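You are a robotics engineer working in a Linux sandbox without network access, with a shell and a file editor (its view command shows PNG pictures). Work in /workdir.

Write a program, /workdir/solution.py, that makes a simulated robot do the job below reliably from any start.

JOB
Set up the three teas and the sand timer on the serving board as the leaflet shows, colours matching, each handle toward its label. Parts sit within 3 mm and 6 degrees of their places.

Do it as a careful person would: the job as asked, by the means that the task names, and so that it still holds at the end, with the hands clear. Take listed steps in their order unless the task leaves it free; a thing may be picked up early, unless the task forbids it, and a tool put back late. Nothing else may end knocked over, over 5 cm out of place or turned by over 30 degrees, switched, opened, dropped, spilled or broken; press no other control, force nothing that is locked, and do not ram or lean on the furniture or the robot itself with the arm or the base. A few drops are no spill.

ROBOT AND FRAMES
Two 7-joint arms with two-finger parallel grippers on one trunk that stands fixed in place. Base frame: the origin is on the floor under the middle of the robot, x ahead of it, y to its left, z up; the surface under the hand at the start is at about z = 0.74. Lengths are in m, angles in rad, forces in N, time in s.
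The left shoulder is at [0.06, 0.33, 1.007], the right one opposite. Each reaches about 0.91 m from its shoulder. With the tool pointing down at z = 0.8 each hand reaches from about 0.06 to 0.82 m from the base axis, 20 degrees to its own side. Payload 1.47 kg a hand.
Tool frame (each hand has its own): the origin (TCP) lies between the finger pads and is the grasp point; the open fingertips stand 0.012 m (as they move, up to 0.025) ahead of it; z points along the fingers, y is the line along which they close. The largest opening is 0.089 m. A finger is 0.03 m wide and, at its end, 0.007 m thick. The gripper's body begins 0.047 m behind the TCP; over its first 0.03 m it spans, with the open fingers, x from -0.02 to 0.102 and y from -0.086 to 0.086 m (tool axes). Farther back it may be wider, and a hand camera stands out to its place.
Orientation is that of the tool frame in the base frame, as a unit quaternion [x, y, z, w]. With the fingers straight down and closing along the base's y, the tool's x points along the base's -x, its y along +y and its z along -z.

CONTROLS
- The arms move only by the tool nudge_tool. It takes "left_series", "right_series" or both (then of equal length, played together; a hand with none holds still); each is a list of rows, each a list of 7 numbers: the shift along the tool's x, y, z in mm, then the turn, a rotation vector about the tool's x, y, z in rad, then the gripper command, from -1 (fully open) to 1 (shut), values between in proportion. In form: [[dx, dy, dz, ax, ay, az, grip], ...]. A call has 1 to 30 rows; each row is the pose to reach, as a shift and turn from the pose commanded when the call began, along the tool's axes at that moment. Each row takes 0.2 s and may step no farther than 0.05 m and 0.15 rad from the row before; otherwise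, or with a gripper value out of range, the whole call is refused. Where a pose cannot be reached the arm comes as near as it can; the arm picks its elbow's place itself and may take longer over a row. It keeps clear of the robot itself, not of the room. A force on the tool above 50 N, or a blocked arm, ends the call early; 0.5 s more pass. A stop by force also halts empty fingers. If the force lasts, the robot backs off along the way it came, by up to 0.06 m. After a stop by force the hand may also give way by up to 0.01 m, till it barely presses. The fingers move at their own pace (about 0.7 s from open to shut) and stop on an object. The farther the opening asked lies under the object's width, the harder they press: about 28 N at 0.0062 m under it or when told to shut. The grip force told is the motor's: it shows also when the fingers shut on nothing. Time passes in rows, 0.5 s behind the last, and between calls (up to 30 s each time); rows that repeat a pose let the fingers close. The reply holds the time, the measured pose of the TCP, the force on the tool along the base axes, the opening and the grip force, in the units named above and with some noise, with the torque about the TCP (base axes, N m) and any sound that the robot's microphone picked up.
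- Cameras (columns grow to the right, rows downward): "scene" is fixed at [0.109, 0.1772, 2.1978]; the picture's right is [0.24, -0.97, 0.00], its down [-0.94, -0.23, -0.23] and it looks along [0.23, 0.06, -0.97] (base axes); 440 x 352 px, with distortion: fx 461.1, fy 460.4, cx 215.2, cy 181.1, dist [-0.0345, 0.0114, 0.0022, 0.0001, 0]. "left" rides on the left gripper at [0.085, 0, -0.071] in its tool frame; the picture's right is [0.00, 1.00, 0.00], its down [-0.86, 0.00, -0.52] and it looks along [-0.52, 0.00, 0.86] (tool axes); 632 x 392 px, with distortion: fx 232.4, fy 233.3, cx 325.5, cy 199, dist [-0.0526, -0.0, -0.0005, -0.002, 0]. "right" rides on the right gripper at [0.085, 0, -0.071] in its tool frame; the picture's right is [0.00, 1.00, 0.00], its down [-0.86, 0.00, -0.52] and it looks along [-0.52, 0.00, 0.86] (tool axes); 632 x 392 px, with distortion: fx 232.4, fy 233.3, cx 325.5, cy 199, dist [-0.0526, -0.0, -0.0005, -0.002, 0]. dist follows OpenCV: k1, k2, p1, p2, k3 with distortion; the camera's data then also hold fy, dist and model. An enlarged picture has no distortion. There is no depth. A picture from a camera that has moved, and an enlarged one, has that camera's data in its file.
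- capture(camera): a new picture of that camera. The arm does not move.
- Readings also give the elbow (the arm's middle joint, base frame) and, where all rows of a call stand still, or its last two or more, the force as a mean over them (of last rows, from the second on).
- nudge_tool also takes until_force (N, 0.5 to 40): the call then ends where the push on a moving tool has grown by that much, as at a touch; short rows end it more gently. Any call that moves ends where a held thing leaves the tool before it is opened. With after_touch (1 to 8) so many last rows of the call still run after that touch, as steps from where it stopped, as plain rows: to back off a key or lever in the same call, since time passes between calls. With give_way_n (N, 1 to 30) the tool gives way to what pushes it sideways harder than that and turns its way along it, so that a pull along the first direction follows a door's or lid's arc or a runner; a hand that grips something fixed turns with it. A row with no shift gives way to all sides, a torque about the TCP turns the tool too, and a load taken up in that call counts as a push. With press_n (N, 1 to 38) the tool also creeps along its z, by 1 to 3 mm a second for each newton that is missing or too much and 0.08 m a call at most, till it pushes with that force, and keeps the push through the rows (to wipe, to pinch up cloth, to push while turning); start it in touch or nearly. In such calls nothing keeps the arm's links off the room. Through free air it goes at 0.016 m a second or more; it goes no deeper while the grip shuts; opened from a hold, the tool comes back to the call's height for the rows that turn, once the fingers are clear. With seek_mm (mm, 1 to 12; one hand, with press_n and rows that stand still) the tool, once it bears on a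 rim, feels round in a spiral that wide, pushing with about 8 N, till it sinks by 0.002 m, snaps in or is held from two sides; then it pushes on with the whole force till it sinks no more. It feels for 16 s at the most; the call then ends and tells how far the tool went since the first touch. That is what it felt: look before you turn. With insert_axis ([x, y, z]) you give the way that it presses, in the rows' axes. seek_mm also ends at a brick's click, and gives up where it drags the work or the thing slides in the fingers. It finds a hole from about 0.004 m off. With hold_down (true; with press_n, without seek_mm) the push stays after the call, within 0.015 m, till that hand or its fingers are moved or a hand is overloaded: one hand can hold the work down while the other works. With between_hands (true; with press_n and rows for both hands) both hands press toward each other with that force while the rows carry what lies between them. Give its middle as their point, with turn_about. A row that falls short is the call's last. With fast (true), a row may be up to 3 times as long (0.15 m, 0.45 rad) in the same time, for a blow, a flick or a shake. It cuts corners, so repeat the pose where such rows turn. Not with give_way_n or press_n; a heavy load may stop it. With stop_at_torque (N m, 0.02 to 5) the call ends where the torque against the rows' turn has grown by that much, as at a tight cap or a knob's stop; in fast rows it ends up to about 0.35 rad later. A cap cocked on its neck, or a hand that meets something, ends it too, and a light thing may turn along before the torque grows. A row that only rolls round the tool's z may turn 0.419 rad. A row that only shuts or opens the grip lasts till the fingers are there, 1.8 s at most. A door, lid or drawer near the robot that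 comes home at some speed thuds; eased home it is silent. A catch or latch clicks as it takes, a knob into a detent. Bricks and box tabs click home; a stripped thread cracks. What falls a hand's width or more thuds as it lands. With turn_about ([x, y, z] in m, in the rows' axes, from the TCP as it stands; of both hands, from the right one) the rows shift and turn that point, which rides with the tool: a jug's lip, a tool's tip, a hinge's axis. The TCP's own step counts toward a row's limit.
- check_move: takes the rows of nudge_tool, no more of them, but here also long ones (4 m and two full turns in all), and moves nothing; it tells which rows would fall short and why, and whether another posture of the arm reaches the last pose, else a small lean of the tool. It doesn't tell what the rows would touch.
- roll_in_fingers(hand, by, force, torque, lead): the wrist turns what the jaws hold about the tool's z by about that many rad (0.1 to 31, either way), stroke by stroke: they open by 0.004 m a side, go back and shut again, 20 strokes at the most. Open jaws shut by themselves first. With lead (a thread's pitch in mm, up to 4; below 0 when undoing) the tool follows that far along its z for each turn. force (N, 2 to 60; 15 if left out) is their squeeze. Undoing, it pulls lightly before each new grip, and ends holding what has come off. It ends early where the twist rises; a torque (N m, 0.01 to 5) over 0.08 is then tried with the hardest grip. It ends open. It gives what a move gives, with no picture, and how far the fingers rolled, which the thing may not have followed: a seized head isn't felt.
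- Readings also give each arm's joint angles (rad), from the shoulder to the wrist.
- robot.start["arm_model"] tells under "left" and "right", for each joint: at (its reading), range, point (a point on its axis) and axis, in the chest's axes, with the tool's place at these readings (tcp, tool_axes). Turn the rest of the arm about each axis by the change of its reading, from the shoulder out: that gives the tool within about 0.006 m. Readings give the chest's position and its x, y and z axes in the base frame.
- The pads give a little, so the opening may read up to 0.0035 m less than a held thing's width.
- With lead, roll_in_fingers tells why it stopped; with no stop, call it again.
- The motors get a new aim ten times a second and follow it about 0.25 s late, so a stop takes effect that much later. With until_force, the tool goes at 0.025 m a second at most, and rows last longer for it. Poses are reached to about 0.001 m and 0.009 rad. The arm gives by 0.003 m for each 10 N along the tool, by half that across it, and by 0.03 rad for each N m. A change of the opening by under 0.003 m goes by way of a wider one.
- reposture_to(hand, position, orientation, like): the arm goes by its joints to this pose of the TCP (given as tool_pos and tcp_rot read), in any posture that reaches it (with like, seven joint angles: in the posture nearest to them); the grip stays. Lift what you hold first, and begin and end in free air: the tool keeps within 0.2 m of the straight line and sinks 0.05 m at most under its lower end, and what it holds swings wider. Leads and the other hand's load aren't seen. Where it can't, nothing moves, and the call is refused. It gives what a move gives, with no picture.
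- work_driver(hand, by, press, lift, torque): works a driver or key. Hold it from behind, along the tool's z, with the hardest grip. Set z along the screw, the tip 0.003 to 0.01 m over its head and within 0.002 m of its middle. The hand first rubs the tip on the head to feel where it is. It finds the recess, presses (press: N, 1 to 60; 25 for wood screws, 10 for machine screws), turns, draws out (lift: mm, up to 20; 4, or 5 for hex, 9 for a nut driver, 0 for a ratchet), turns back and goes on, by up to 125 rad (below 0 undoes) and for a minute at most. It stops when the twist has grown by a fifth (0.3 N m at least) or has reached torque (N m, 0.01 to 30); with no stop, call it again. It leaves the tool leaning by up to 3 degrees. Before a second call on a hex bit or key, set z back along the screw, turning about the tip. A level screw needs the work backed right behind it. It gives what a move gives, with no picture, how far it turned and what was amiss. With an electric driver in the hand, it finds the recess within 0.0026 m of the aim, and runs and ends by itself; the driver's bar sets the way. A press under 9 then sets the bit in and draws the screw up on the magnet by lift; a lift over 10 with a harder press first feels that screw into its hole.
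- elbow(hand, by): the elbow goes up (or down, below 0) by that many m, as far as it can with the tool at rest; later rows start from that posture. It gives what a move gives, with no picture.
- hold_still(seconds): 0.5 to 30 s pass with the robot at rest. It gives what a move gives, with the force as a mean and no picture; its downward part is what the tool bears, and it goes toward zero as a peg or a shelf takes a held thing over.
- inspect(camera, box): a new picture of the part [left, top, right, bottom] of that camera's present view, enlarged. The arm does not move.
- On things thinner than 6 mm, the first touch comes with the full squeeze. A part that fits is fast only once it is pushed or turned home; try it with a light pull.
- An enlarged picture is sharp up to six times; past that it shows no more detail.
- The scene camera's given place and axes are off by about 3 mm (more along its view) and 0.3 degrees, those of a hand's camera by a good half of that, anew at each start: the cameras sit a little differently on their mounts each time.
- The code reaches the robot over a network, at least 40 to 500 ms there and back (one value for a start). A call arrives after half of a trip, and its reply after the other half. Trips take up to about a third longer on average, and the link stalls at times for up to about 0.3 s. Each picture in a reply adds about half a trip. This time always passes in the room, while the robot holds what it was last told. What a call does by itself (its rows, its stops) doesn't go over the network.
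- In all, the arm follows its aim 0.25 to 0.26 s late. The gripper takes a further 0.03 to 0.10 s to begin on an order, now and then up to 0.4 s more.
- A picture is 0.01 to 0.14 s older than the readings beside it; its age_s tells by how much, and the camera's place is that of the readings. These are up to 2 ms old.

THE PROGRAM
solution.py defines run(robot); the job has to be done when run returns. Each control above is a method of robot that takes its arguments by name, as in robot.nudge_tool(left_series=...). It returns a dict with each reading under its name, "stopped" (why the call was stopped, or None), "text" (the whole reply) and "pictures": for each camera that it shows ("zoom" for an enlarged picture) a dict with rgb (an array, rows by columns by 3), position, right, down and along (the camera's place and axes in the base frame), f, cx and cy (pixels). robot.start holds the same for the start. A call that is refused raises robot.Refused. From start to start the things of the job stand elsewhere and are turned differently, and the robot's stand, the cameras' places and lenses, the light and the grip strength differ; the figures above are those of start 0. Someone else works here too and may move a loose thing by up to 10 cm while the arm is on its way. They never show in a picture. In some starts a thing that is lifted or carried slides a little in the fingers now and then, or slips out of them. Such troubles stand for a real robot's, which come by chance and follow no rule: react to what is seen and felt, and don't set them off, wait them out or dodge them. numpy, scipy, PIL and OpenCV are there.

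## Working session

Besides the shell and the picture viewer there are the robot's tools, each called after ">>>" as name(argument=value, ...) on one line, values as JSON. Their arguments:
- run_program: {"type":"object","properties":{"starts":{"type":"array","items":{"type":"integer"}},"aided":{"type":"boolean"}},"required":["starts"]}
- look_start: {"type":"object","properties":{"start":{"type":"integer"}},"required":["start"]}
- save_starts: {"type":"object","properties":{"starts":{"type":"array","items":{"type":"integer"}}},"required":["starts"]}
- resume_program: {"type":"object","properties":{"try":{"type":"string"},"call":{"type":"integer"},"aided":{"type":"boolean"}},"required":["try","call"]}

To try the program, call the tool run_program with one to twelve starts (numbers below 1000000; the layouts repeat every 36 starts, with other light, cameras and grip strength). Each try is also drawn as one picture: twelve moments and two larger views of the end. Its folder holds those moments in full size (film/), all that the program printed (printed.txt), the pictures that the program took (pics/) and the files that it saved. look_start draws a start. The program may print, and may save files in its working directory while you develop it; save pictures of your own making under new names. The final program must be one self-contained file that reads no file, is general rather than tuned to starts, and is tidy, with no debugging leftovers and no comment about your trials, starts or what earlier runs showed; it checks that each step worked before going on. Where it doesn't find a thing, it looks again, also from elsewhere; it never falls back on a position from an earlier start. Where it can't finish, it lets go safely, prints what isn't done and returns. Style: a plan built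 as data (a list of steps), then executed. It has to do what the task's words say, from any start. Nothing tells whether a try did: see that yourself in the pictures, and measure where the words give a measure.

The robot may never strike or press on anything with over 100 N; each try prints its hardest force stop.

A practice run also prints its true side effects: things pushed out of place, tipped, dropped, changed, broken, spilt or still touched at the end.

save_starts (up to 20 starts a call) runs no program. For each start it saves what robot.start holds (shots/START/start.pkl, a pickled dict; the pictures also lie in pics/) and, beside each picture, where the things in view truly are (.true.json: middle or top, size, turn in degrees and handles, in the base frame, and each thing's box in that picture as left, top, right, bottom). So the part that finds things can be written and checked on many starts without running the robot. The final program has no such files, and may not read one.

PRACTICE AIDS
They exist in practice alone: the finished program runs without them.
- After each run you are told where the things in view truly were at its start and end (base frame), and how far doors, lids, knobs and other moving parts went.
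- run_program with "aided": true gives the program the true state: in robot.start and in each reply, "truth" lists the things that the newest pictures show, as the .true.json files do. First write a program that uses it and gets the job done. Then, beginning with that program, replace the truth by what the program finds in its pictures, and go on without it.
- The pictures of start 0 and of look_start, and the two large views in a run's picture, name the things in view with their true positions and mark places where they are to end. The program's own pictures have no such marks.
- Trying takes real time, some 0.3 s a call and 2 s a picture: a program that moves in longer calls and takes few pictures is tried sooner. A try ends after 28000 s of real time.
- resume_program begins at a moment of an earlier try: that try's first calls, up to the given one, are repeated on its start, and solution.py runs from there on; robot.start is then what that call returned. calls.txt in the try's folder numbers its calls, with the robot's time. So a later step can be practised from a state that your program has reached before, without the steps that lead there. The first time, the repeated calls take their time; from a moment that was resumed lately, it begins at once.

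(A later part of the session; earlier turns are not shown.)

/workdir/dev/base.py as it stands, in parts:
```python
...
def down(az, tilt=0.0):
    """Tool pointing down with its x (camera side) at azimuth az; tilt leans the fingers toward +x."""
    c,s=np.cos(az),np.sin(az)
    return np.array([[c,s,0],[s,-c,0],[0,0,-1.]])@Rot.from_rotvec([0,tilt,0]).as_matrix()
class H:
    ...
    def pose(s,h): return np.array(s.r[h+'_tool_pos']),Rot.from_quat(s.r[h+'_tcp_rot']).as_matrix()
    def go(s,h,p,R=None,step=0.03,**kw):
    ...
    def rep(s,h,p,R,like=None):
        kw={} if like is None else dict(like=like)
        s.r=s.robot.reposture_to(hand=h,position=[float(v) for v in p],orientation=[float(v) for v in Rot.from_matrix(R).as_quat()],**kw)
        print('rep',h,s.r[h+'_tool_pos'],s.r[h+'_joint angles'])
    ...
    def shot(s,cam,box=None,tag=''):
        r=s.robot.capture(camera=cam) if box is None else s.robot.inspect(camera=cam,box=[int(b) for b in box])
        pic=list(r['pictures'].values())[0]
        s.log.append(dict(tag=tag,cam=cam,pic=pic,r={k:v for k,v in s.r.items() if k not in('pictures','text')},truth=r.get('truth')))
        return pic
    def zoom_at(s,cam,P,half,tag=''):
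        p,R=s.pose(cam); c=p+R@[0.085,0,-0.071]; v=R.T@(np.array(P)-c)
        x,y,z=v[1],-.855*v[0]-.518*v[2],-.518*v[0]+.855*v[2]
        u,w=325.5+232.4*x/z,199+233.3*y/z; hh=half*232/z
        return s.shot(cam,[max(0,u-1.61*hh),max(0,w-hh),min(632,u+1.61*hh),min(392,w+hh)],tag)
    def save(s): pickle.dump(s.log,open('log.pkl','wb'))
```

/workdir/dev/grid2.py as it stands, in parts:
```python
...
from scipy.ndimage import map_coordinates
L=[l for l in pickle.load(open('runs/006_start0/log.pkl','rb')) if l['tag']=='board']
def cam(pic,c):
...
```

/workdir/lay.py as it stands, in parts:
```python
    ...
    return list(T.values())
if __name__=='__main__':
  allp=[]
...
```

View /workdir/v/a.png

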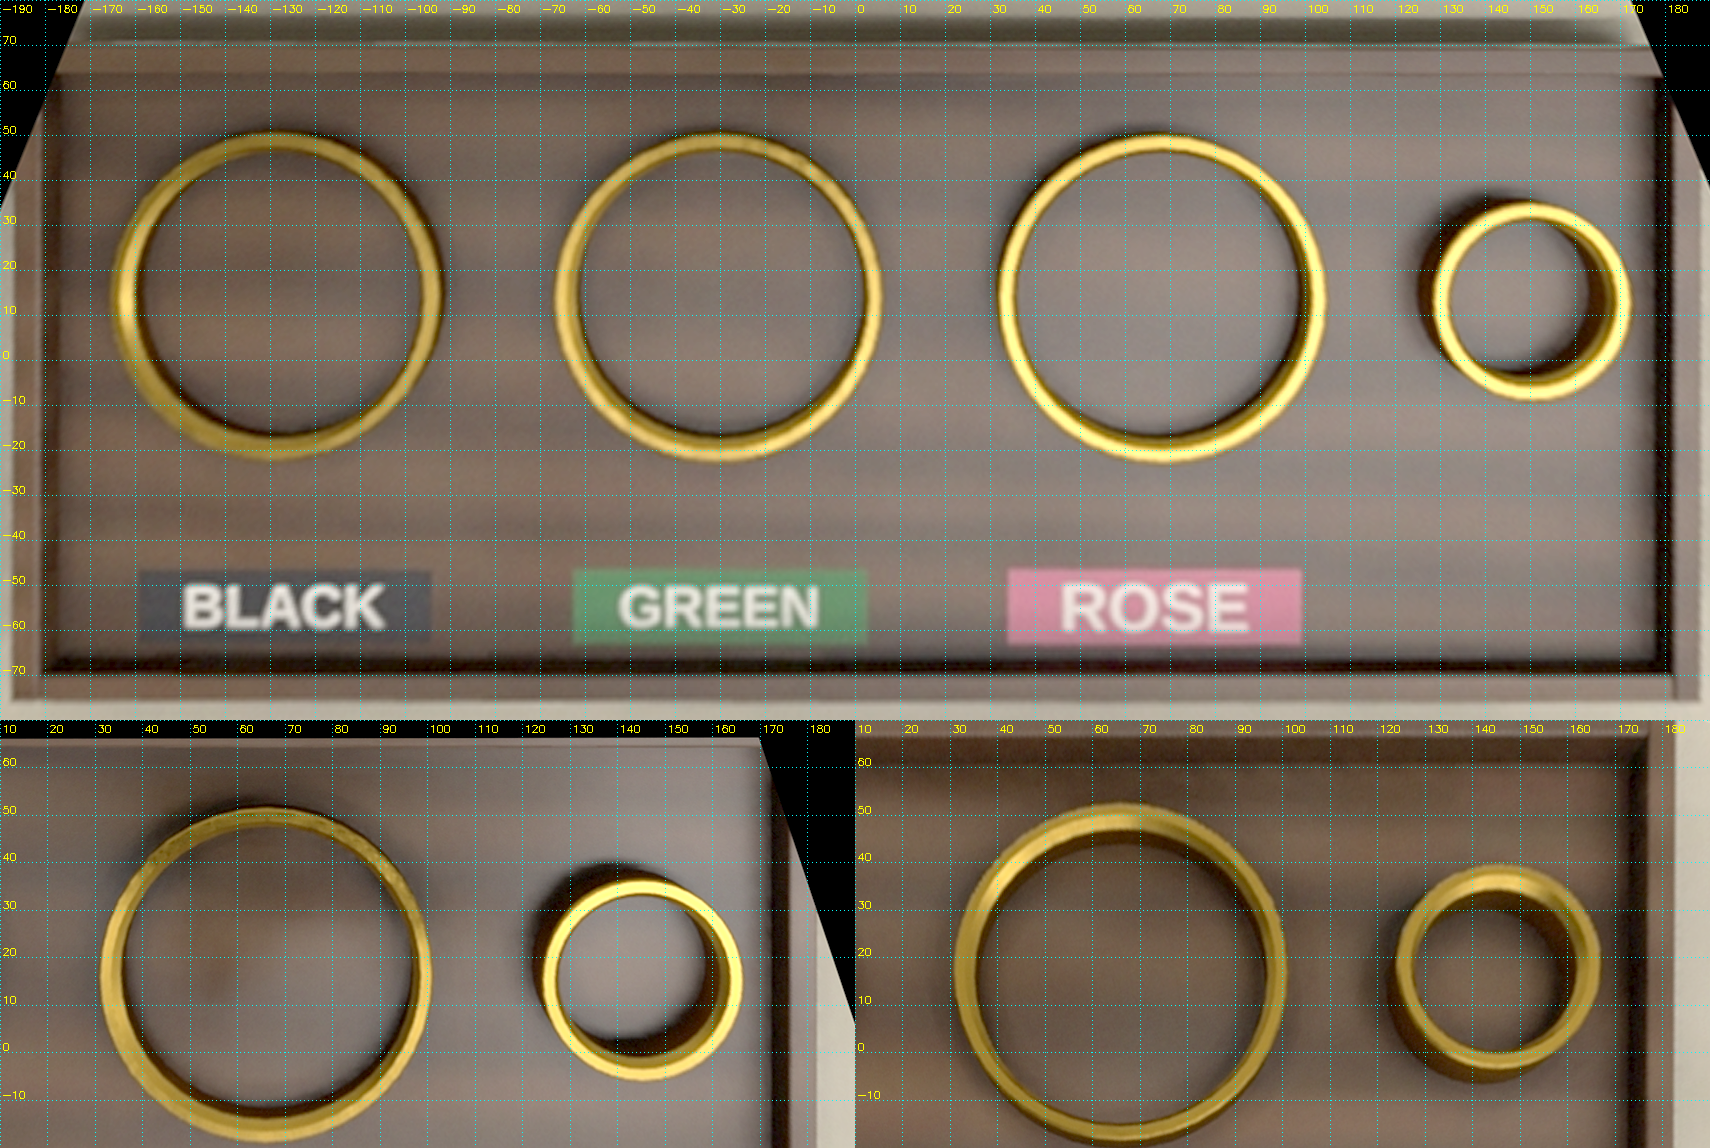

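```bash
cd /workdir; cat dev/base.py > solution.py; cat >> solution.py <<'E'
def run(robot):
    h=H(robot); T=robot.start['truth']
    get=lambda n,i=0:[t for t in T if t['name']==n][i]
    for a in('left','right'):
        p,R=h.pose(a); h.go(a,[p[0],p[1],1.15])
    h.go('right',[.3,-.5,1.15])
    h.rep('left',[.45,.3,1.1],down(0),like=[0,-.5,0,2,0,1.4,0])
    # motion test
    def raw(rows): h.r=robot.nudge_tool(left_series=[[float(v) for v in r]+[0,0,0,-1] for r in rows]); return h.pose('left')[0]
    R=down(0); cmd=np.array([.45,.3,1.1]); rng=np.random.default_rng(0)
    for k in range(9):
        d=rng.normal(size=3); d[2]=abs(d[2])*(-1)**(k+1)*.5; d*=100/np.linalg.norm(d); d*=1 if k%2 or (cmd+d/1000-[.45,.3,1.1])[:2]@d[:2]<0 else np.array([-1,-1,1])
        if (cmd+d/1000)[0]>.6 or (cmd+d/1000)[0]<.35: d[0]*=-1
        s=[np.arange(1,5)/4,(1-np.cos(np.pi*np.arange(1,8)/7))/2,1-(1-np.arange(1,11)/10)**3][k%3]
        cmd=cmd+d/1000
        e=[raw([R.T@d*t for t in s])-cmd]
        e.append(raw([[0,0,0]])-cmd); e.append(raw([[0,0,0]]*3)-cmd)
        print('M',k%3,np.round(d),[list(map(float,np.round(v*1000,1))) for v in e])
    for d in([.5,0,0],[.5,0,0],[.5,0,0],[-.5,0,0],[-.5,0,0],[-.5,0,0],[0,1,0],[0,1,0],[0,-1,0],[0,-1,0],[0,0,-3],[0,0,-3],[0,0,-10],[0,0,-10],[0,0,-20],[2,0,0],[-2,0,0]):
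        p0=h.pose('left')[0]; cmd=cmd+np.array(d)/1000; p=raw([R.T@d]); print('S',d,np.round((p-p0)*1000,1),np.round((p-cmd)*1000,1))
    for n,i in[('serving board',0),('glass holder',1),('tea glass',2),('green strainer',0),('pink strainer lid',0)]:
        t=get(n,i); c=np.array(t['centre']); top=t['foot_top_z'][1]
        if n=='glass holder': a=np.radians(t['yaw']); c[:2]+=.0155*np.array([-np.sin(a),np.cos(a)])
        if 'board' in n: c+=[.017,-.1,0]
        for az,dz,back in[(0,.1,0),(-1.1,.1,.08),(-2.3,.13,-.08),(-1.2,.1,-.04),(0,.1,.1),(1.2,.14,0),(2.4,.1,.05)]:
            p=np.array([c[0]+back*np.cos(az),c[1]+back*np.sin(az),max(top+dz,.88)])
            h.go('left',p,down(az),step=.045); h.zoom_at('left',c,.07 if 'board' in n else .06,n)
        h.go('left',[p[0],p[1],.95],down(1))
    h.save()
E
```

```text
(no output)
```

>>> run_program(starts=[0], aided=true)

```text
start 0: the program ran to its end; ended at 170 s after 123 calls; force stops 0; side effects: none; picture: runs/007_start0/film.png
truly, at the start (base frame, m): serving board middle [0.555, 0.25, 0.75], turned -90.0 degrees; glass holder middle [0.564, 0.528, 0.772], turned 132.0 degrees; tea glass middle [0.487, 0.676, 0.789], turned 70.0 degrees; black strainer middle [0.374, -0.014, 0.769], turned 4.0 degrees; black strainer lid middle [0.678, 0.388, 0.753], turned -36.0 degrees; glass holder middle [0.412, 0.541, 0.772], turned -34.0 degrees; tea glass middle [0.705, 0.051, 0.789], turned -65.0 degrees; green strainer middle [0.361, 0.323, 0.769], turned -125.0 degrees; green strainer lid middle [0.377, -0.134, 0.753], turned -49.0 degrees; glass holder middle [0.704, -0.055, 0.772], turned -77.0 degrees; tea glass middle [0.509, -0.019, 0.789], turned -29.0 degrees; pink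 strainer middle [0.389, 0.12, 0.769], turned -165.0 degrees; pink strainer lid middle [0.353, 0.214, 0.753], turned 76.0 degrees; sand timer middle [0.685, -0.138, 0.778], turned 55.0 degrees
truly, at the end (base frame, m): serving board middle [0.555, 0.25, 0.75], turned -90.0 degrees; glass holder middle [0.564, 0.528, 0.772], turned 132.0 degrees; tea glass middle [0.487, 0.676, 0.789], turned 70.0 degrees; black strainer middle [0.374, -0.014, 0.769], turned 4.0 degrees; black strainer lid middle [0.678, 0.388, 0.753], turned -36.0 degrees; glass holder middle [0.412, 0.541, 0.772], turned -34.0 degrees; tea glass middle [0.705, 0.051, 0.789], turned -65.0 degrees; green strainer middle [0.361, 0.323, 0.769], turned -125.0 degrees; green strainer lid middle [0.377, -0.134, 0.753], turned -49.0 degrees; glass holder middle [0.704, -0.055, 0.772], turned -77.0 degrees; tea glass middle [0.509, -0.019, 0.789], turned -29.0 degrees; pink strainer middle [0.389, 0.12, 0.769], turned -165.0 degrees; pink strainer lid middle [0.353, 0.214, 0.753], turned 76.0 degrees; sand timer middle [0.685, -0.138, 0.778], turned 55.0 degrees
0045 -0.0002  0.0011] None [0.6, -0.1, 0.5] 0.0889 0.0
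go left [0.4945 0.0183 0.938 ] err mm [-0.4 -0.7 -1.2] rot [-0.0072  0.0001 -0.0018] None [1.0, 0.8, 0.1] 0.0889 0.2
go left [ 0.609 -0.019  0.938] err mm [-0.2 -0.2 -0.2] rot [0.008 0.002 0.   ] None [-0.2, -0.4, -0.1] 0.0889 0.0
go left [ 0.509 -0.019  0.978] err mm [-0.4  0.3  2.2] rot [-0.0005 -0.0028  0.0035] None [0.2, 0.1, -0.1] 0.0889 0.2
go left [0.4721 0.0148 0.938 ] err mm [-0.8  0.7 -2.4] rot [ 0.0037 -0.0014 -0.0006] None [0.2, 0.5, -1.1] 0.0889 0.0
go left [0.4721 0.0148 0.95  ] err mm [ 1.3 -0.1  1.2] rot [-0.0054  0.0016  0.0011] None [-0.4, 0.5, -1.2] 0.0889 0.1
go left [0.361 0.323 0.899] err mm [-2.4 -0.1  0.2] rot [-0.004 -0.006  0.002] None [0.0, -0.7, -0.3] 0.0889 0.0
go left [0.3973 0.2517 0.899 ] err mm [ 2.5 -1.2  1. ] rot [ 0.0024 -0.0038 -0.0017] None [0.3, 0.7, -0.1] 0.0889 0.1
go left [0.4143 0.3827 0.929 ] err mm [-0.3  0.1  0. ] rot [-0.001  -0.0026  0.0011] None [0.0, 0.3, 0.1] 0.0889 0.1
go left [0.3465 0.3603 0.899 ] err mm [-1.2  0.6  0. ] rot [ 0.0011  0.0016 -0.0046] None [-0.3, 0.2, -0.7] 0.0889 0.0
go left [0.461 0.323 0.899] err mm [ 0.  -0.7  0.3] rot [ 0.006 -0.002  0.   ] None [0.4, 0.2, -0.5] 0.0889 0.1
go left [0.361 0.323 0.939] err mm [ 0.8 -0.6  0.9] rot [-0.0017 -0.0011  0.0035] None [-0.3, -0.5, 0.3] 0.0889 0.0
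go left [0.3241 0.3568 0.899 ] err mm [-0.5  0.6 -1.6] rot [ 0.0023 -0.0052 -0.0032] None [0.9, -0.2, -0.3] 0.0889 0.1
go left [0.3241 0.3568 0.95  ] err mm [-0.2  0.   0.6] rot [0.0024 0.0081 0.0011] None [-0.4, 1.0, 0.4] 0.0889 0.0
go left [0.353 0.214 0.88 ] err mm [-0.2  0.3  1. ] rot [-0.006 -0.008  0.006] None [0.8, -0.6, -0.1] 0.0889 0.1
go left [0.3893 0.1427 0.88  ] err mm [ 1.3 -0.1 -0.7] rot [ 0.      0.     -0.0017] None [0.0, -0.4, 0.0] 0.0889 0.1
go left [0.4063 0.2737 0.897 ] err mm [-1.5 -0.3  0.8] rot [ 0.0053 -0.002   0.0011] None [0.2, 0.3, -0.2] 0.0889 0.0
go left [0.3385 0.2513 0.88  ] err mm [-0.1 -0.1 -1.3] rot [ 0.0033 -0.0023 -0.0046] None [0.1, -0.1, -0.3] 0.0889 0.1
go left [0.453 0.214 0.88 ] err mm [ 1.1  0.  -0.6] rot [ 0.004 -0.002 -0.006] None [0.2, 0.5, 0.0] 0.0889 0.1
go left [0.353 0.214 0.907] err mm [-0.5  1.5  1.3] rot [-0.0049 -0.0034  0.0046] None [-0.3, -0.1, 0.0] 0.0889 0.0
go left [0.3161 0.2478 0.88  ] err mm [-0.4 -1.6 -0.4] rot [-0.0004  0.0045 -0.0032] None [0.6, 1.2, 0.1] 0.0889 0.0
go left [0.3161 0.2478 0.95  ] err mm [-0.   0.9  1.1] rot [-0.0018 -0.001   0.0083] None [-0.8, 0.5, 0.2] 0.0889 0.1
```

```bash
cd /workdir; grep -E "^M|^S" runs/007_start0/printed.txt
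```

```text
M 0 [-34.  36. -87.] [[0.8, 0.3, -1.6], [1.0, -0.0, -1.4], [1.0, -0.0, -1.4]]
M 1 [ 18. -93.  31.] [[-0.3, 0.4, 0.4], [-0.2, 0.3, 0.5], [-0.2, 0.4, 0.5]]
M 2 [-79. -57. -21.] [[-0.5, -0.9, -0.1], [-0.3, -0.8, -0.1], [-0.3, -0.8, -0.1]]
M 0 [ 90. -44.   1.] [[-0.1, 0.2, 0.7], [-0.3, 0.8, 0.1], [-0.3, 0.8, 0.2]]
M 1 [ 96.   9. -26.] [[-0.3, -0.4, 0.4], [-0.6, -0.3, 0.3], [-0.6, -0.3, 0.3]]
M 2 [-79. -59.  17.] [[-0.4, 0.0, 0.6], [-0.3, 0.1, 0.6], [-0.3, 0.1, 0.6]]
M 0 [37. 93. -6.] [[-0.8, -0.3, 2.0], [0.1, 0.3, 1.7], [0.1, 0.3, 1.7]]
M 1 [ 89. -43.  11.] [[0.5, -0.4, -0.4], [0.6, 0.0, -0.6], [0.6, 0.0, -0.6]]
M 2 [-92. -10. -38.] [[0.4, 0.1, 0.1], [0.6, 0.4, 0.1], [0.6, 0.3, 0.1]]
S [0.5, 0, 0] [0. 0. 0.] [0.1 0.3 0.1]
S [0.5, 0, 0] [ 1.  -0.5  0.3] [ 0.6 -0.2  0.4]
S [0.5, 0, 0] [-0.1  0.2 -0.2] [-0.   0.   0.2]
S [-0.5, 0, 0] [0.1 0.  0. ] [0.6 0.  0.2]
S [-0.5, 0, 0] [-1.3 -0.5 -0.1] [-0.2 -0.5  0.1]
S [-0.5, 0, 0] [0.1 0.1 0. ] [ 0.4 -0.4  0.1]
S [0, 1, 0] [-0.1  1.3  0.2] [ 0.3 -0.1  0.3]
S [0, 1, 0] [-0.4  1.2 -0.5] [-0.1  0.1 -0.2]
S [0, -1, 0] [-0.3 -1.8 -0.1] [-0.4 -0.7 -0.3]
S [0, -1, 0] [-0.2 -0.9  0. ] [-0.6 -0.6 -0.3]
S [0, 0, -3] [ 0.5  0.  -3.5] [-0.1 -0.6 -0.8]
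S [0, 0, -3] [ 0.4  0.4 -1.8] [ 0.3 -0.2  0.4]
S [0, 0, -10] [  0.2  -0.4 -10.7] [ 0.5 -0.6 -0.3]
S [0, 0, -10] [-0.6 -0.3 -9.7] [-0.1 -0.9  0. ]
S [0, 0, -20] [  0.8  -0.4 -18.6] [ 0.7 -1.3  1.4]
S [2, 0, 0] [ 1.8 -0.4 -1.3] [ 0.5 -1.7  0.1]
S [-2, 0, 0] [-2.   0.7  0. ] [ 0.5 -1.   0.1]
```

```bash
cd /workdir
cat > dev/geo.py <<'E'
import pickle,numpy as np,cv2
from scipy.optimize import least_squares
from scipy.spatial.transform import Rotation as Rot
from scipy.ndimage import map_coordinates, maximum_filter
L=pickle.load(open('runs/006_start0/log.pkl','rb'))+pickle.load(open('runs/007_start0/log.pkl','rb'))
def cam(pic,c):
    R=np.c_[pic['right'],pic['down'],pic['along']]
    return pic['position']+R@c[:3], R@Rot.from_rotvec(c[3:]).as_matrix()
def proj(pic,P,c):
    p,R=cam(pic,c); d=(P-p)@R
    return np.stack([pic['cx']+pic['f']*d[...,0]/d[...,2], pic['cy']+pic['f']*d[...,1]/d[...,2]],-1)
def tensor(pic,s=.8):
    if 'J' not in pic:
        a=np.log(pic['rgb'].astype('f4')+25); ch=np.stack([a.mean(2),1.2*(a[...,0]-a[...,1]),(a[...,0]+a[...,1])/2-a[...,2]],-1)
        ch=cv2.GaussianBlur(ch,(0,0),s); gx=cv2.Sobel(ch,-1,1,0)/8; gy=cv2.Sobel(ch,-1,0,1)/8
        pic['J']=np.stack([(gx*gx).sum(2),(gx*gy).sum(2),(gy*gy).sum(2)],-1)
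    return pic['J']
def edge(pic,uv,n):
    sh=uv.shape[:-1]; m=uv.reshape(-1,sh[-1],2).astype('f4')
    J=cv2.remap(tensor(pic),m,None,cv2.INTER_CUBIC).reshape(*sh,3)
    return np.sqrt(np.maximum(J[...,0]*n[...,0]**2+2*J[...,1]*n[...,0]*n[...,1]+J[...,2]*n[...,1]**2,0))
def normals(pic,P,T,c):
    uv=proj(pic,P,c); t=proj(pic,P+T*1e-4,c)-uv; t/=np.linalg.norm(t,axis=-1,keepdims=True)
    return uv,np.stack([-t[...,1],t[...,0]],-1)
A=np.linspace(0,2*np.pi,90,endpoint=False)
def circle(x,y,r,z): 
    return np.stack([x+r*np.cos(A),y+r*np.sin(A),z+0*A+0*r],-1),np.stack([-np.sin(A),np.cos(A),0*A],-1)
def rzmap(pics,c,x,y,rs,zs):
    M=0
    for pic in pics:
        P,T=circle(x,y,rs[None,:,None]+0*zs[:,None,None],zs[:,None,None]+0*rs[None,:,None])
        uv,n=normals(pic,P,T,c); e=edge(pic,uv,n); M=M+(e/(e+.04)).mean(-1)
    return M/len(pics)
def bundle(x,pics,model,prior,ranges=(5,3,2,2)):
    for rg in ranges:
        obs=[]
        for i,pic in enumerate(pics):
            P,T=model(x,i); uv,n=normals(pic,P,T,x[:6]); d=np.arange(-rg,rg+.1,.1)
            e=edge(pic,uv[:,None]+n[:,None]*d[None,:,None],n[:,None]); pk=np.zeros_like(e,bool); pk[:,1:-1]=(e[:,1:-1]>e[:,:-2])&(e[:,1:-1]>=e[:,2:])&(e[:,1:-1]>.012)
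            k=np.argmax(pk*e*np.exp(-d**2/rg**2),1); ok=pk.any(1)&(uv>6).all(1)&(uv<[625,382]).all(1)
            obs.append((ok,(uv+n*d[k][:,None])[ok],n[ok]))
        def res(x): return np.concatenate([prior(x)]+[((proj(p,model(x,i)[0][o[0]],x[:6])-o[1])*o[2]).sum(1) for i,(p,o) in enumerate(zip(pics,obs))])
        s=least_squares(res,x,loss='cauchy',f_scale=.4,x_scale=.001); x=s.x
    print('med px',np.median(np.abs(s.fun)),len(s.fun)); return x
def show(M,rs,zs,s=18):
    im=cv2.applyColorMap(((M-M.min())/(M.max()-M.min())*255).astype('u1')[::-1],cv2.COLORMAP_JET)
    im=cv2.resize(im,None,fx=s*(rs[1]-rs[0])*1000,fy=s*(zs[1]-zs[0])*1000,interpolation=cv2.INTER_LINEAR)
    return im
def peaks(M,rs,zs,n=6):
    m=(M==maximum_filter(M,5)); ix=sorted(zip(*np.nonzero(m)),key=lambda k:-M[k])[:n]
    return [(round(rs[j]*1000,2).item(),round((zs[i]-.74)*1000,2).item(),round(float(M[i,j]),2)) for i,j in ix]
if __name__=='__main__':
    pics=[l['pic'] for l in L if 'board' in l['tag']]
    def model(x,i):
        Ps,Ts=[],[]; cs,sn=np.cos(x[8]),np.sin(x[8]); R=np.array([[cs,-sn,0],[sn,cs,0],[0,0,1]])
        for u,r,z in[(x[9],x[14],x[15]),(x[10],x[14],x[15]),(x[11],x[14],x[15]),(x[12],x[16],x[17])]:
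            P,T=circle(u,x[13],r,z); Ps.append(P);Ts.append(T)
        for a,b in[((-1,-1),(1,-1)),((1,-1),(1,1)),((1,1),(-1,1)),((-1,1),(-1,-1))]:
            t=np.linspace(.05,.95,60)[:,None]; a=np.r_[a,1]*[x[18],x[19],x[20]]; b=np.r_[b,1]*[x[18],x[19],x[20]]
            Ps.append(a+(b-a)*t); Ts.append((b-a)+0*t)
        return np.vstack(Ps)@R.T+[x[6],x[7],0],np.vstack(Ts)@R.T
    x=np.r_[0,.0008,0,-.005,-.001,-.0016,.555,.25,np.radians(-90.2),-.124,-.029,.066,.145,.016,.035,.759,.021,.763,.18,.07,.762]
    x=bundle(x,pics,model,lambda x:x[:6]/[.002,.002,.002,.003,.003,.003]*.4,(8,5,3,2,2))
    np.set_printoptions(suppress=True,linewidth=150); print(np.round(x*1000,2)); np.save('v/x.npy',x)
    cs,sn=np.cos(x[8]),np.sin(x[8]); ims=[]
    for u,r in[(x[11],.033),(x[12],.019)]:
        rs=np.arange(r-.006,r+.006,.0002); zs=np.arange(.745,.770,.0002)
        M=rzmap(pics[7:],x[:6],x[6]+cs*u-sn*x[13],x[7]+sn*u+cs*x[13],rs,zs); print(peaks(M,rs,zs)); ims.append(show(M,rs,zs))
    cv2.imwrite('v/a.png',np.hstack(ims))
E
python3 dev/geo.py
```

```text
med px 0.39039727585261974 4479
[   -0.48    -5.24    11.66    -2.85     1.24    -2.07   555.46   249.22 -1571.27  -124.93   -30.02    64.96   143.07    15.99    34.94   748.09
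    20.85   750.1    179.9     69.85   749.43]
[(31.0, 6.8, 0.84), (35.0, 8.2, 0.82), (32.2, 9.2, 0.73), (30.8, 26.6, 0.33), (30.6, 27.6, 0.33), (27.8, 29.2, 0.33)]
[(20.8, 10.2, 0.81), (16.8, 8.8, 0.8), (18.2, 10.6, 0.76), (18.6, 6.4, 0.7), (21.4, 5.0, 0.66), (19.8, 12.8, 0.63)]
```

```bash
cd /workdir; cat > dev/geo2.py <<'E'
from geo import *
np.set_printoptions(suppress=True,linewidth=170)
x=np.load('v/x.npy'); 
c=x[:6].copy(); dz=.0110
c[:3]-=dz*np.array([0,-.518,.855]); print(c*1000)
ims=[]
for n,xy,circ,R,Z in[('glass holder',(.4207,.5538),[(.030,.064),(.028,.064)],(.02,.034),(0,.07)),('tea glass',(.509,-.019),[(.029,.098),(.027,.098)],(.02,.034),(0,.102)),('green strainer',(.361,.323),[(.026,.059),(.0225,.059),(.03,.048)],(.018,.034),(0,.064)),('pink strainer lid',(.353,.214),[(.027,.010)],(.003,.031),(0,.032))]:
    pics=[l['pic'] for l in L if l['tag']==n]
    best=None
    xy=np.array(xy)
    for step in(.0005,.0002,.0001):
        sc={(i,j):sum(rzmap(pics,c,xy[0]+i*step,xy[1]+j*step,r+np.array([-.0003,0,.0003]),.74+z+np.array([-.0005,0,.0005])).max() for r,z in circ) for i in range(-3,4) for j in range(-3,4)}
        k=max(sc,key=sc.get); xy=xy+np.array(k)*step
    rs=np.arange(*R,.0002); zs=.74+np.arange(Z[0]-.004,Z[1],.0003)
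    M=rzmap(pics,c,*xy,rs,zs); print(n,xy,peaks(M,rs,zs,9)); im=show(M,rs,zs,9)
    for z in range(0,int(Z[1]*1000),10): y=im.shape[0]-int((z+4)*9); im[y,::4]=255; cv2.putText(im,str(z),(0,y),0,.4,(255,255,255))
    for r in range(5,35,5):
        xx=int((r-R[0]*1000)*9)
        if 0<=xx<im.shape[1]: im[::4,xx]=255; cv2.putText(im,str(r),(xx,10),0,.4,(255,255,255))
    ims.append(np.pad(im,((960-im.shape[0],0),(0,8),(0,0))))
cv2.imwrite('v/a.png',np.hstack(ims))
E
PYTHONPATH=dev python3 dev/geo2.py
```

```text
Traceback (most recent call last):
  File "/workdir/dev/geo2.py", line 1, in <module>
    from geo import *
  File "/workdir/dev/geo.py", line 1, in <module>
    import pickle,numpy as np,cv2
ModuleNotFoundError: No module named 'cv2'
```

View /workdir/v/a.png

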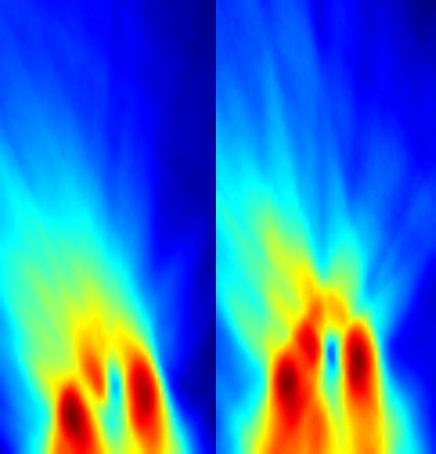

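```bash
cd /workdir; python3 dev/geo2.py
```

```text
[-0.48294409  0.45676655  2.2557787  -2.84832044  1.23562804 -2.07266729]
glass holder [0.4204 0.5532] [(28.4, 63.8, 0.73), (29.8, 63.8, 0.62), (28.2, 16.7, 0.51), (30.2, 5.9, 0.49), (29.6, 0.8, 0.47), (27.0, 20.9, 0.46), (29.8, 2.0, 0.46), (29.2, 58.4, 0.44), (30.2, 59.9, 0.43)]
tea glass [ 0.5096 -0.0198] [(29.0, 100.1, 0.65), (26.6, 99.8, 0.64), (29.2, 97.4, 0.61), (27.6, 101.6, 0.46), (27.4, 94.7, 0.43), (22.4, 11.3, 0.34), (24.4, 2.9, 0.33), (25.2, 5.9, 0.33), (28.2, 87.8, 0.3)]
green strainer [0.3609 0.3224] [(22.0, 59.9, 0.8), (25.8, 59.9, 0.77), (29.8, 49.1, 0.65), (29.8, 47.6, 0.6), (23.0, 61.1, 0.6), (26.4, 55.4, 0.59), (26.6, 50.9, 0.57), (22.0, 47.3, 0.57), (23.4, 45.5, 0.54)]
pink strainer lid [0.3537 0.2132] [(7.2, 27.5, 0.81), (26.6, 12.5, 0.74), (7.6, 18.5, 0.63), (3.0, 8.9, 0.47), (5.4, 3.2, 0.43), (3.0, 21.2, 0.41), (7.0, -0.7, 0.41), (25.6, 2.9, 0.33), (23.4, -4.0, 0.28)]
```

View /workdir/v/a.png

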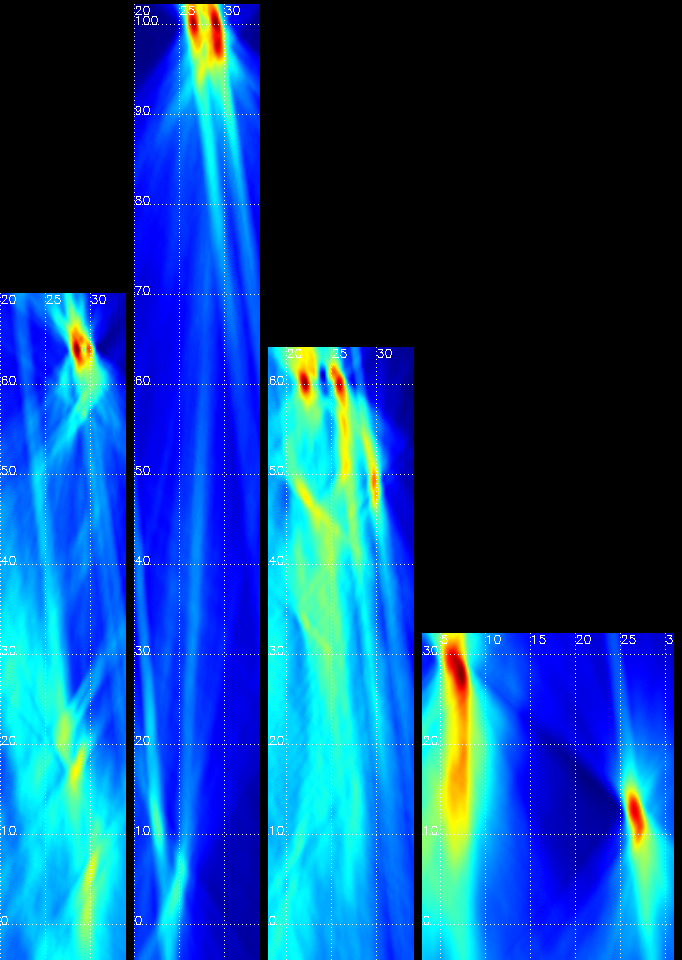

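```bash
cd /workdir
cat dev/base.py > solution.py; cat >> solution.py <<'E'
import builtins
def run(robot):
    global print
    print=lambda *a:None
    h=H(robot)
    for a in('left','right'):
        p,R=h.pose(a); h.go(a,[p[0],p[1],1.15],step=.045)
    R=down(0,np.radians(15)); off=R@[0.085,0,-0.071]
    def at(x,y): return np.array([x,y,1.24])-off
    box=[130,0,520,240]
    h.rep('right',at(.36,-.58),R,like=[0,-.5,0,2,0,1.4,0])
    for a,s in(('left',1),('right',-1)):
        st=[(.46,.3),(.76,.3),(.73,.58),(.46,.6)] if s>0 else [(.46,-.3),(.76,-.3),(.72,-.02),(.46,0)]
        h.rep(a,at(*st[0]),R,like=[0,-.5,0,2,0,1.4,0])
        for i,q in enumerate(st):
            if i: h.go(a,at(*q),R,step=.045)
            h.shot(a,box,'survey')
        h.go(a,at(.36,s*.58),R,step=.045)
    h.shot('scene',tag='scene')
    h.save()
E
```

```text
(no output)
```

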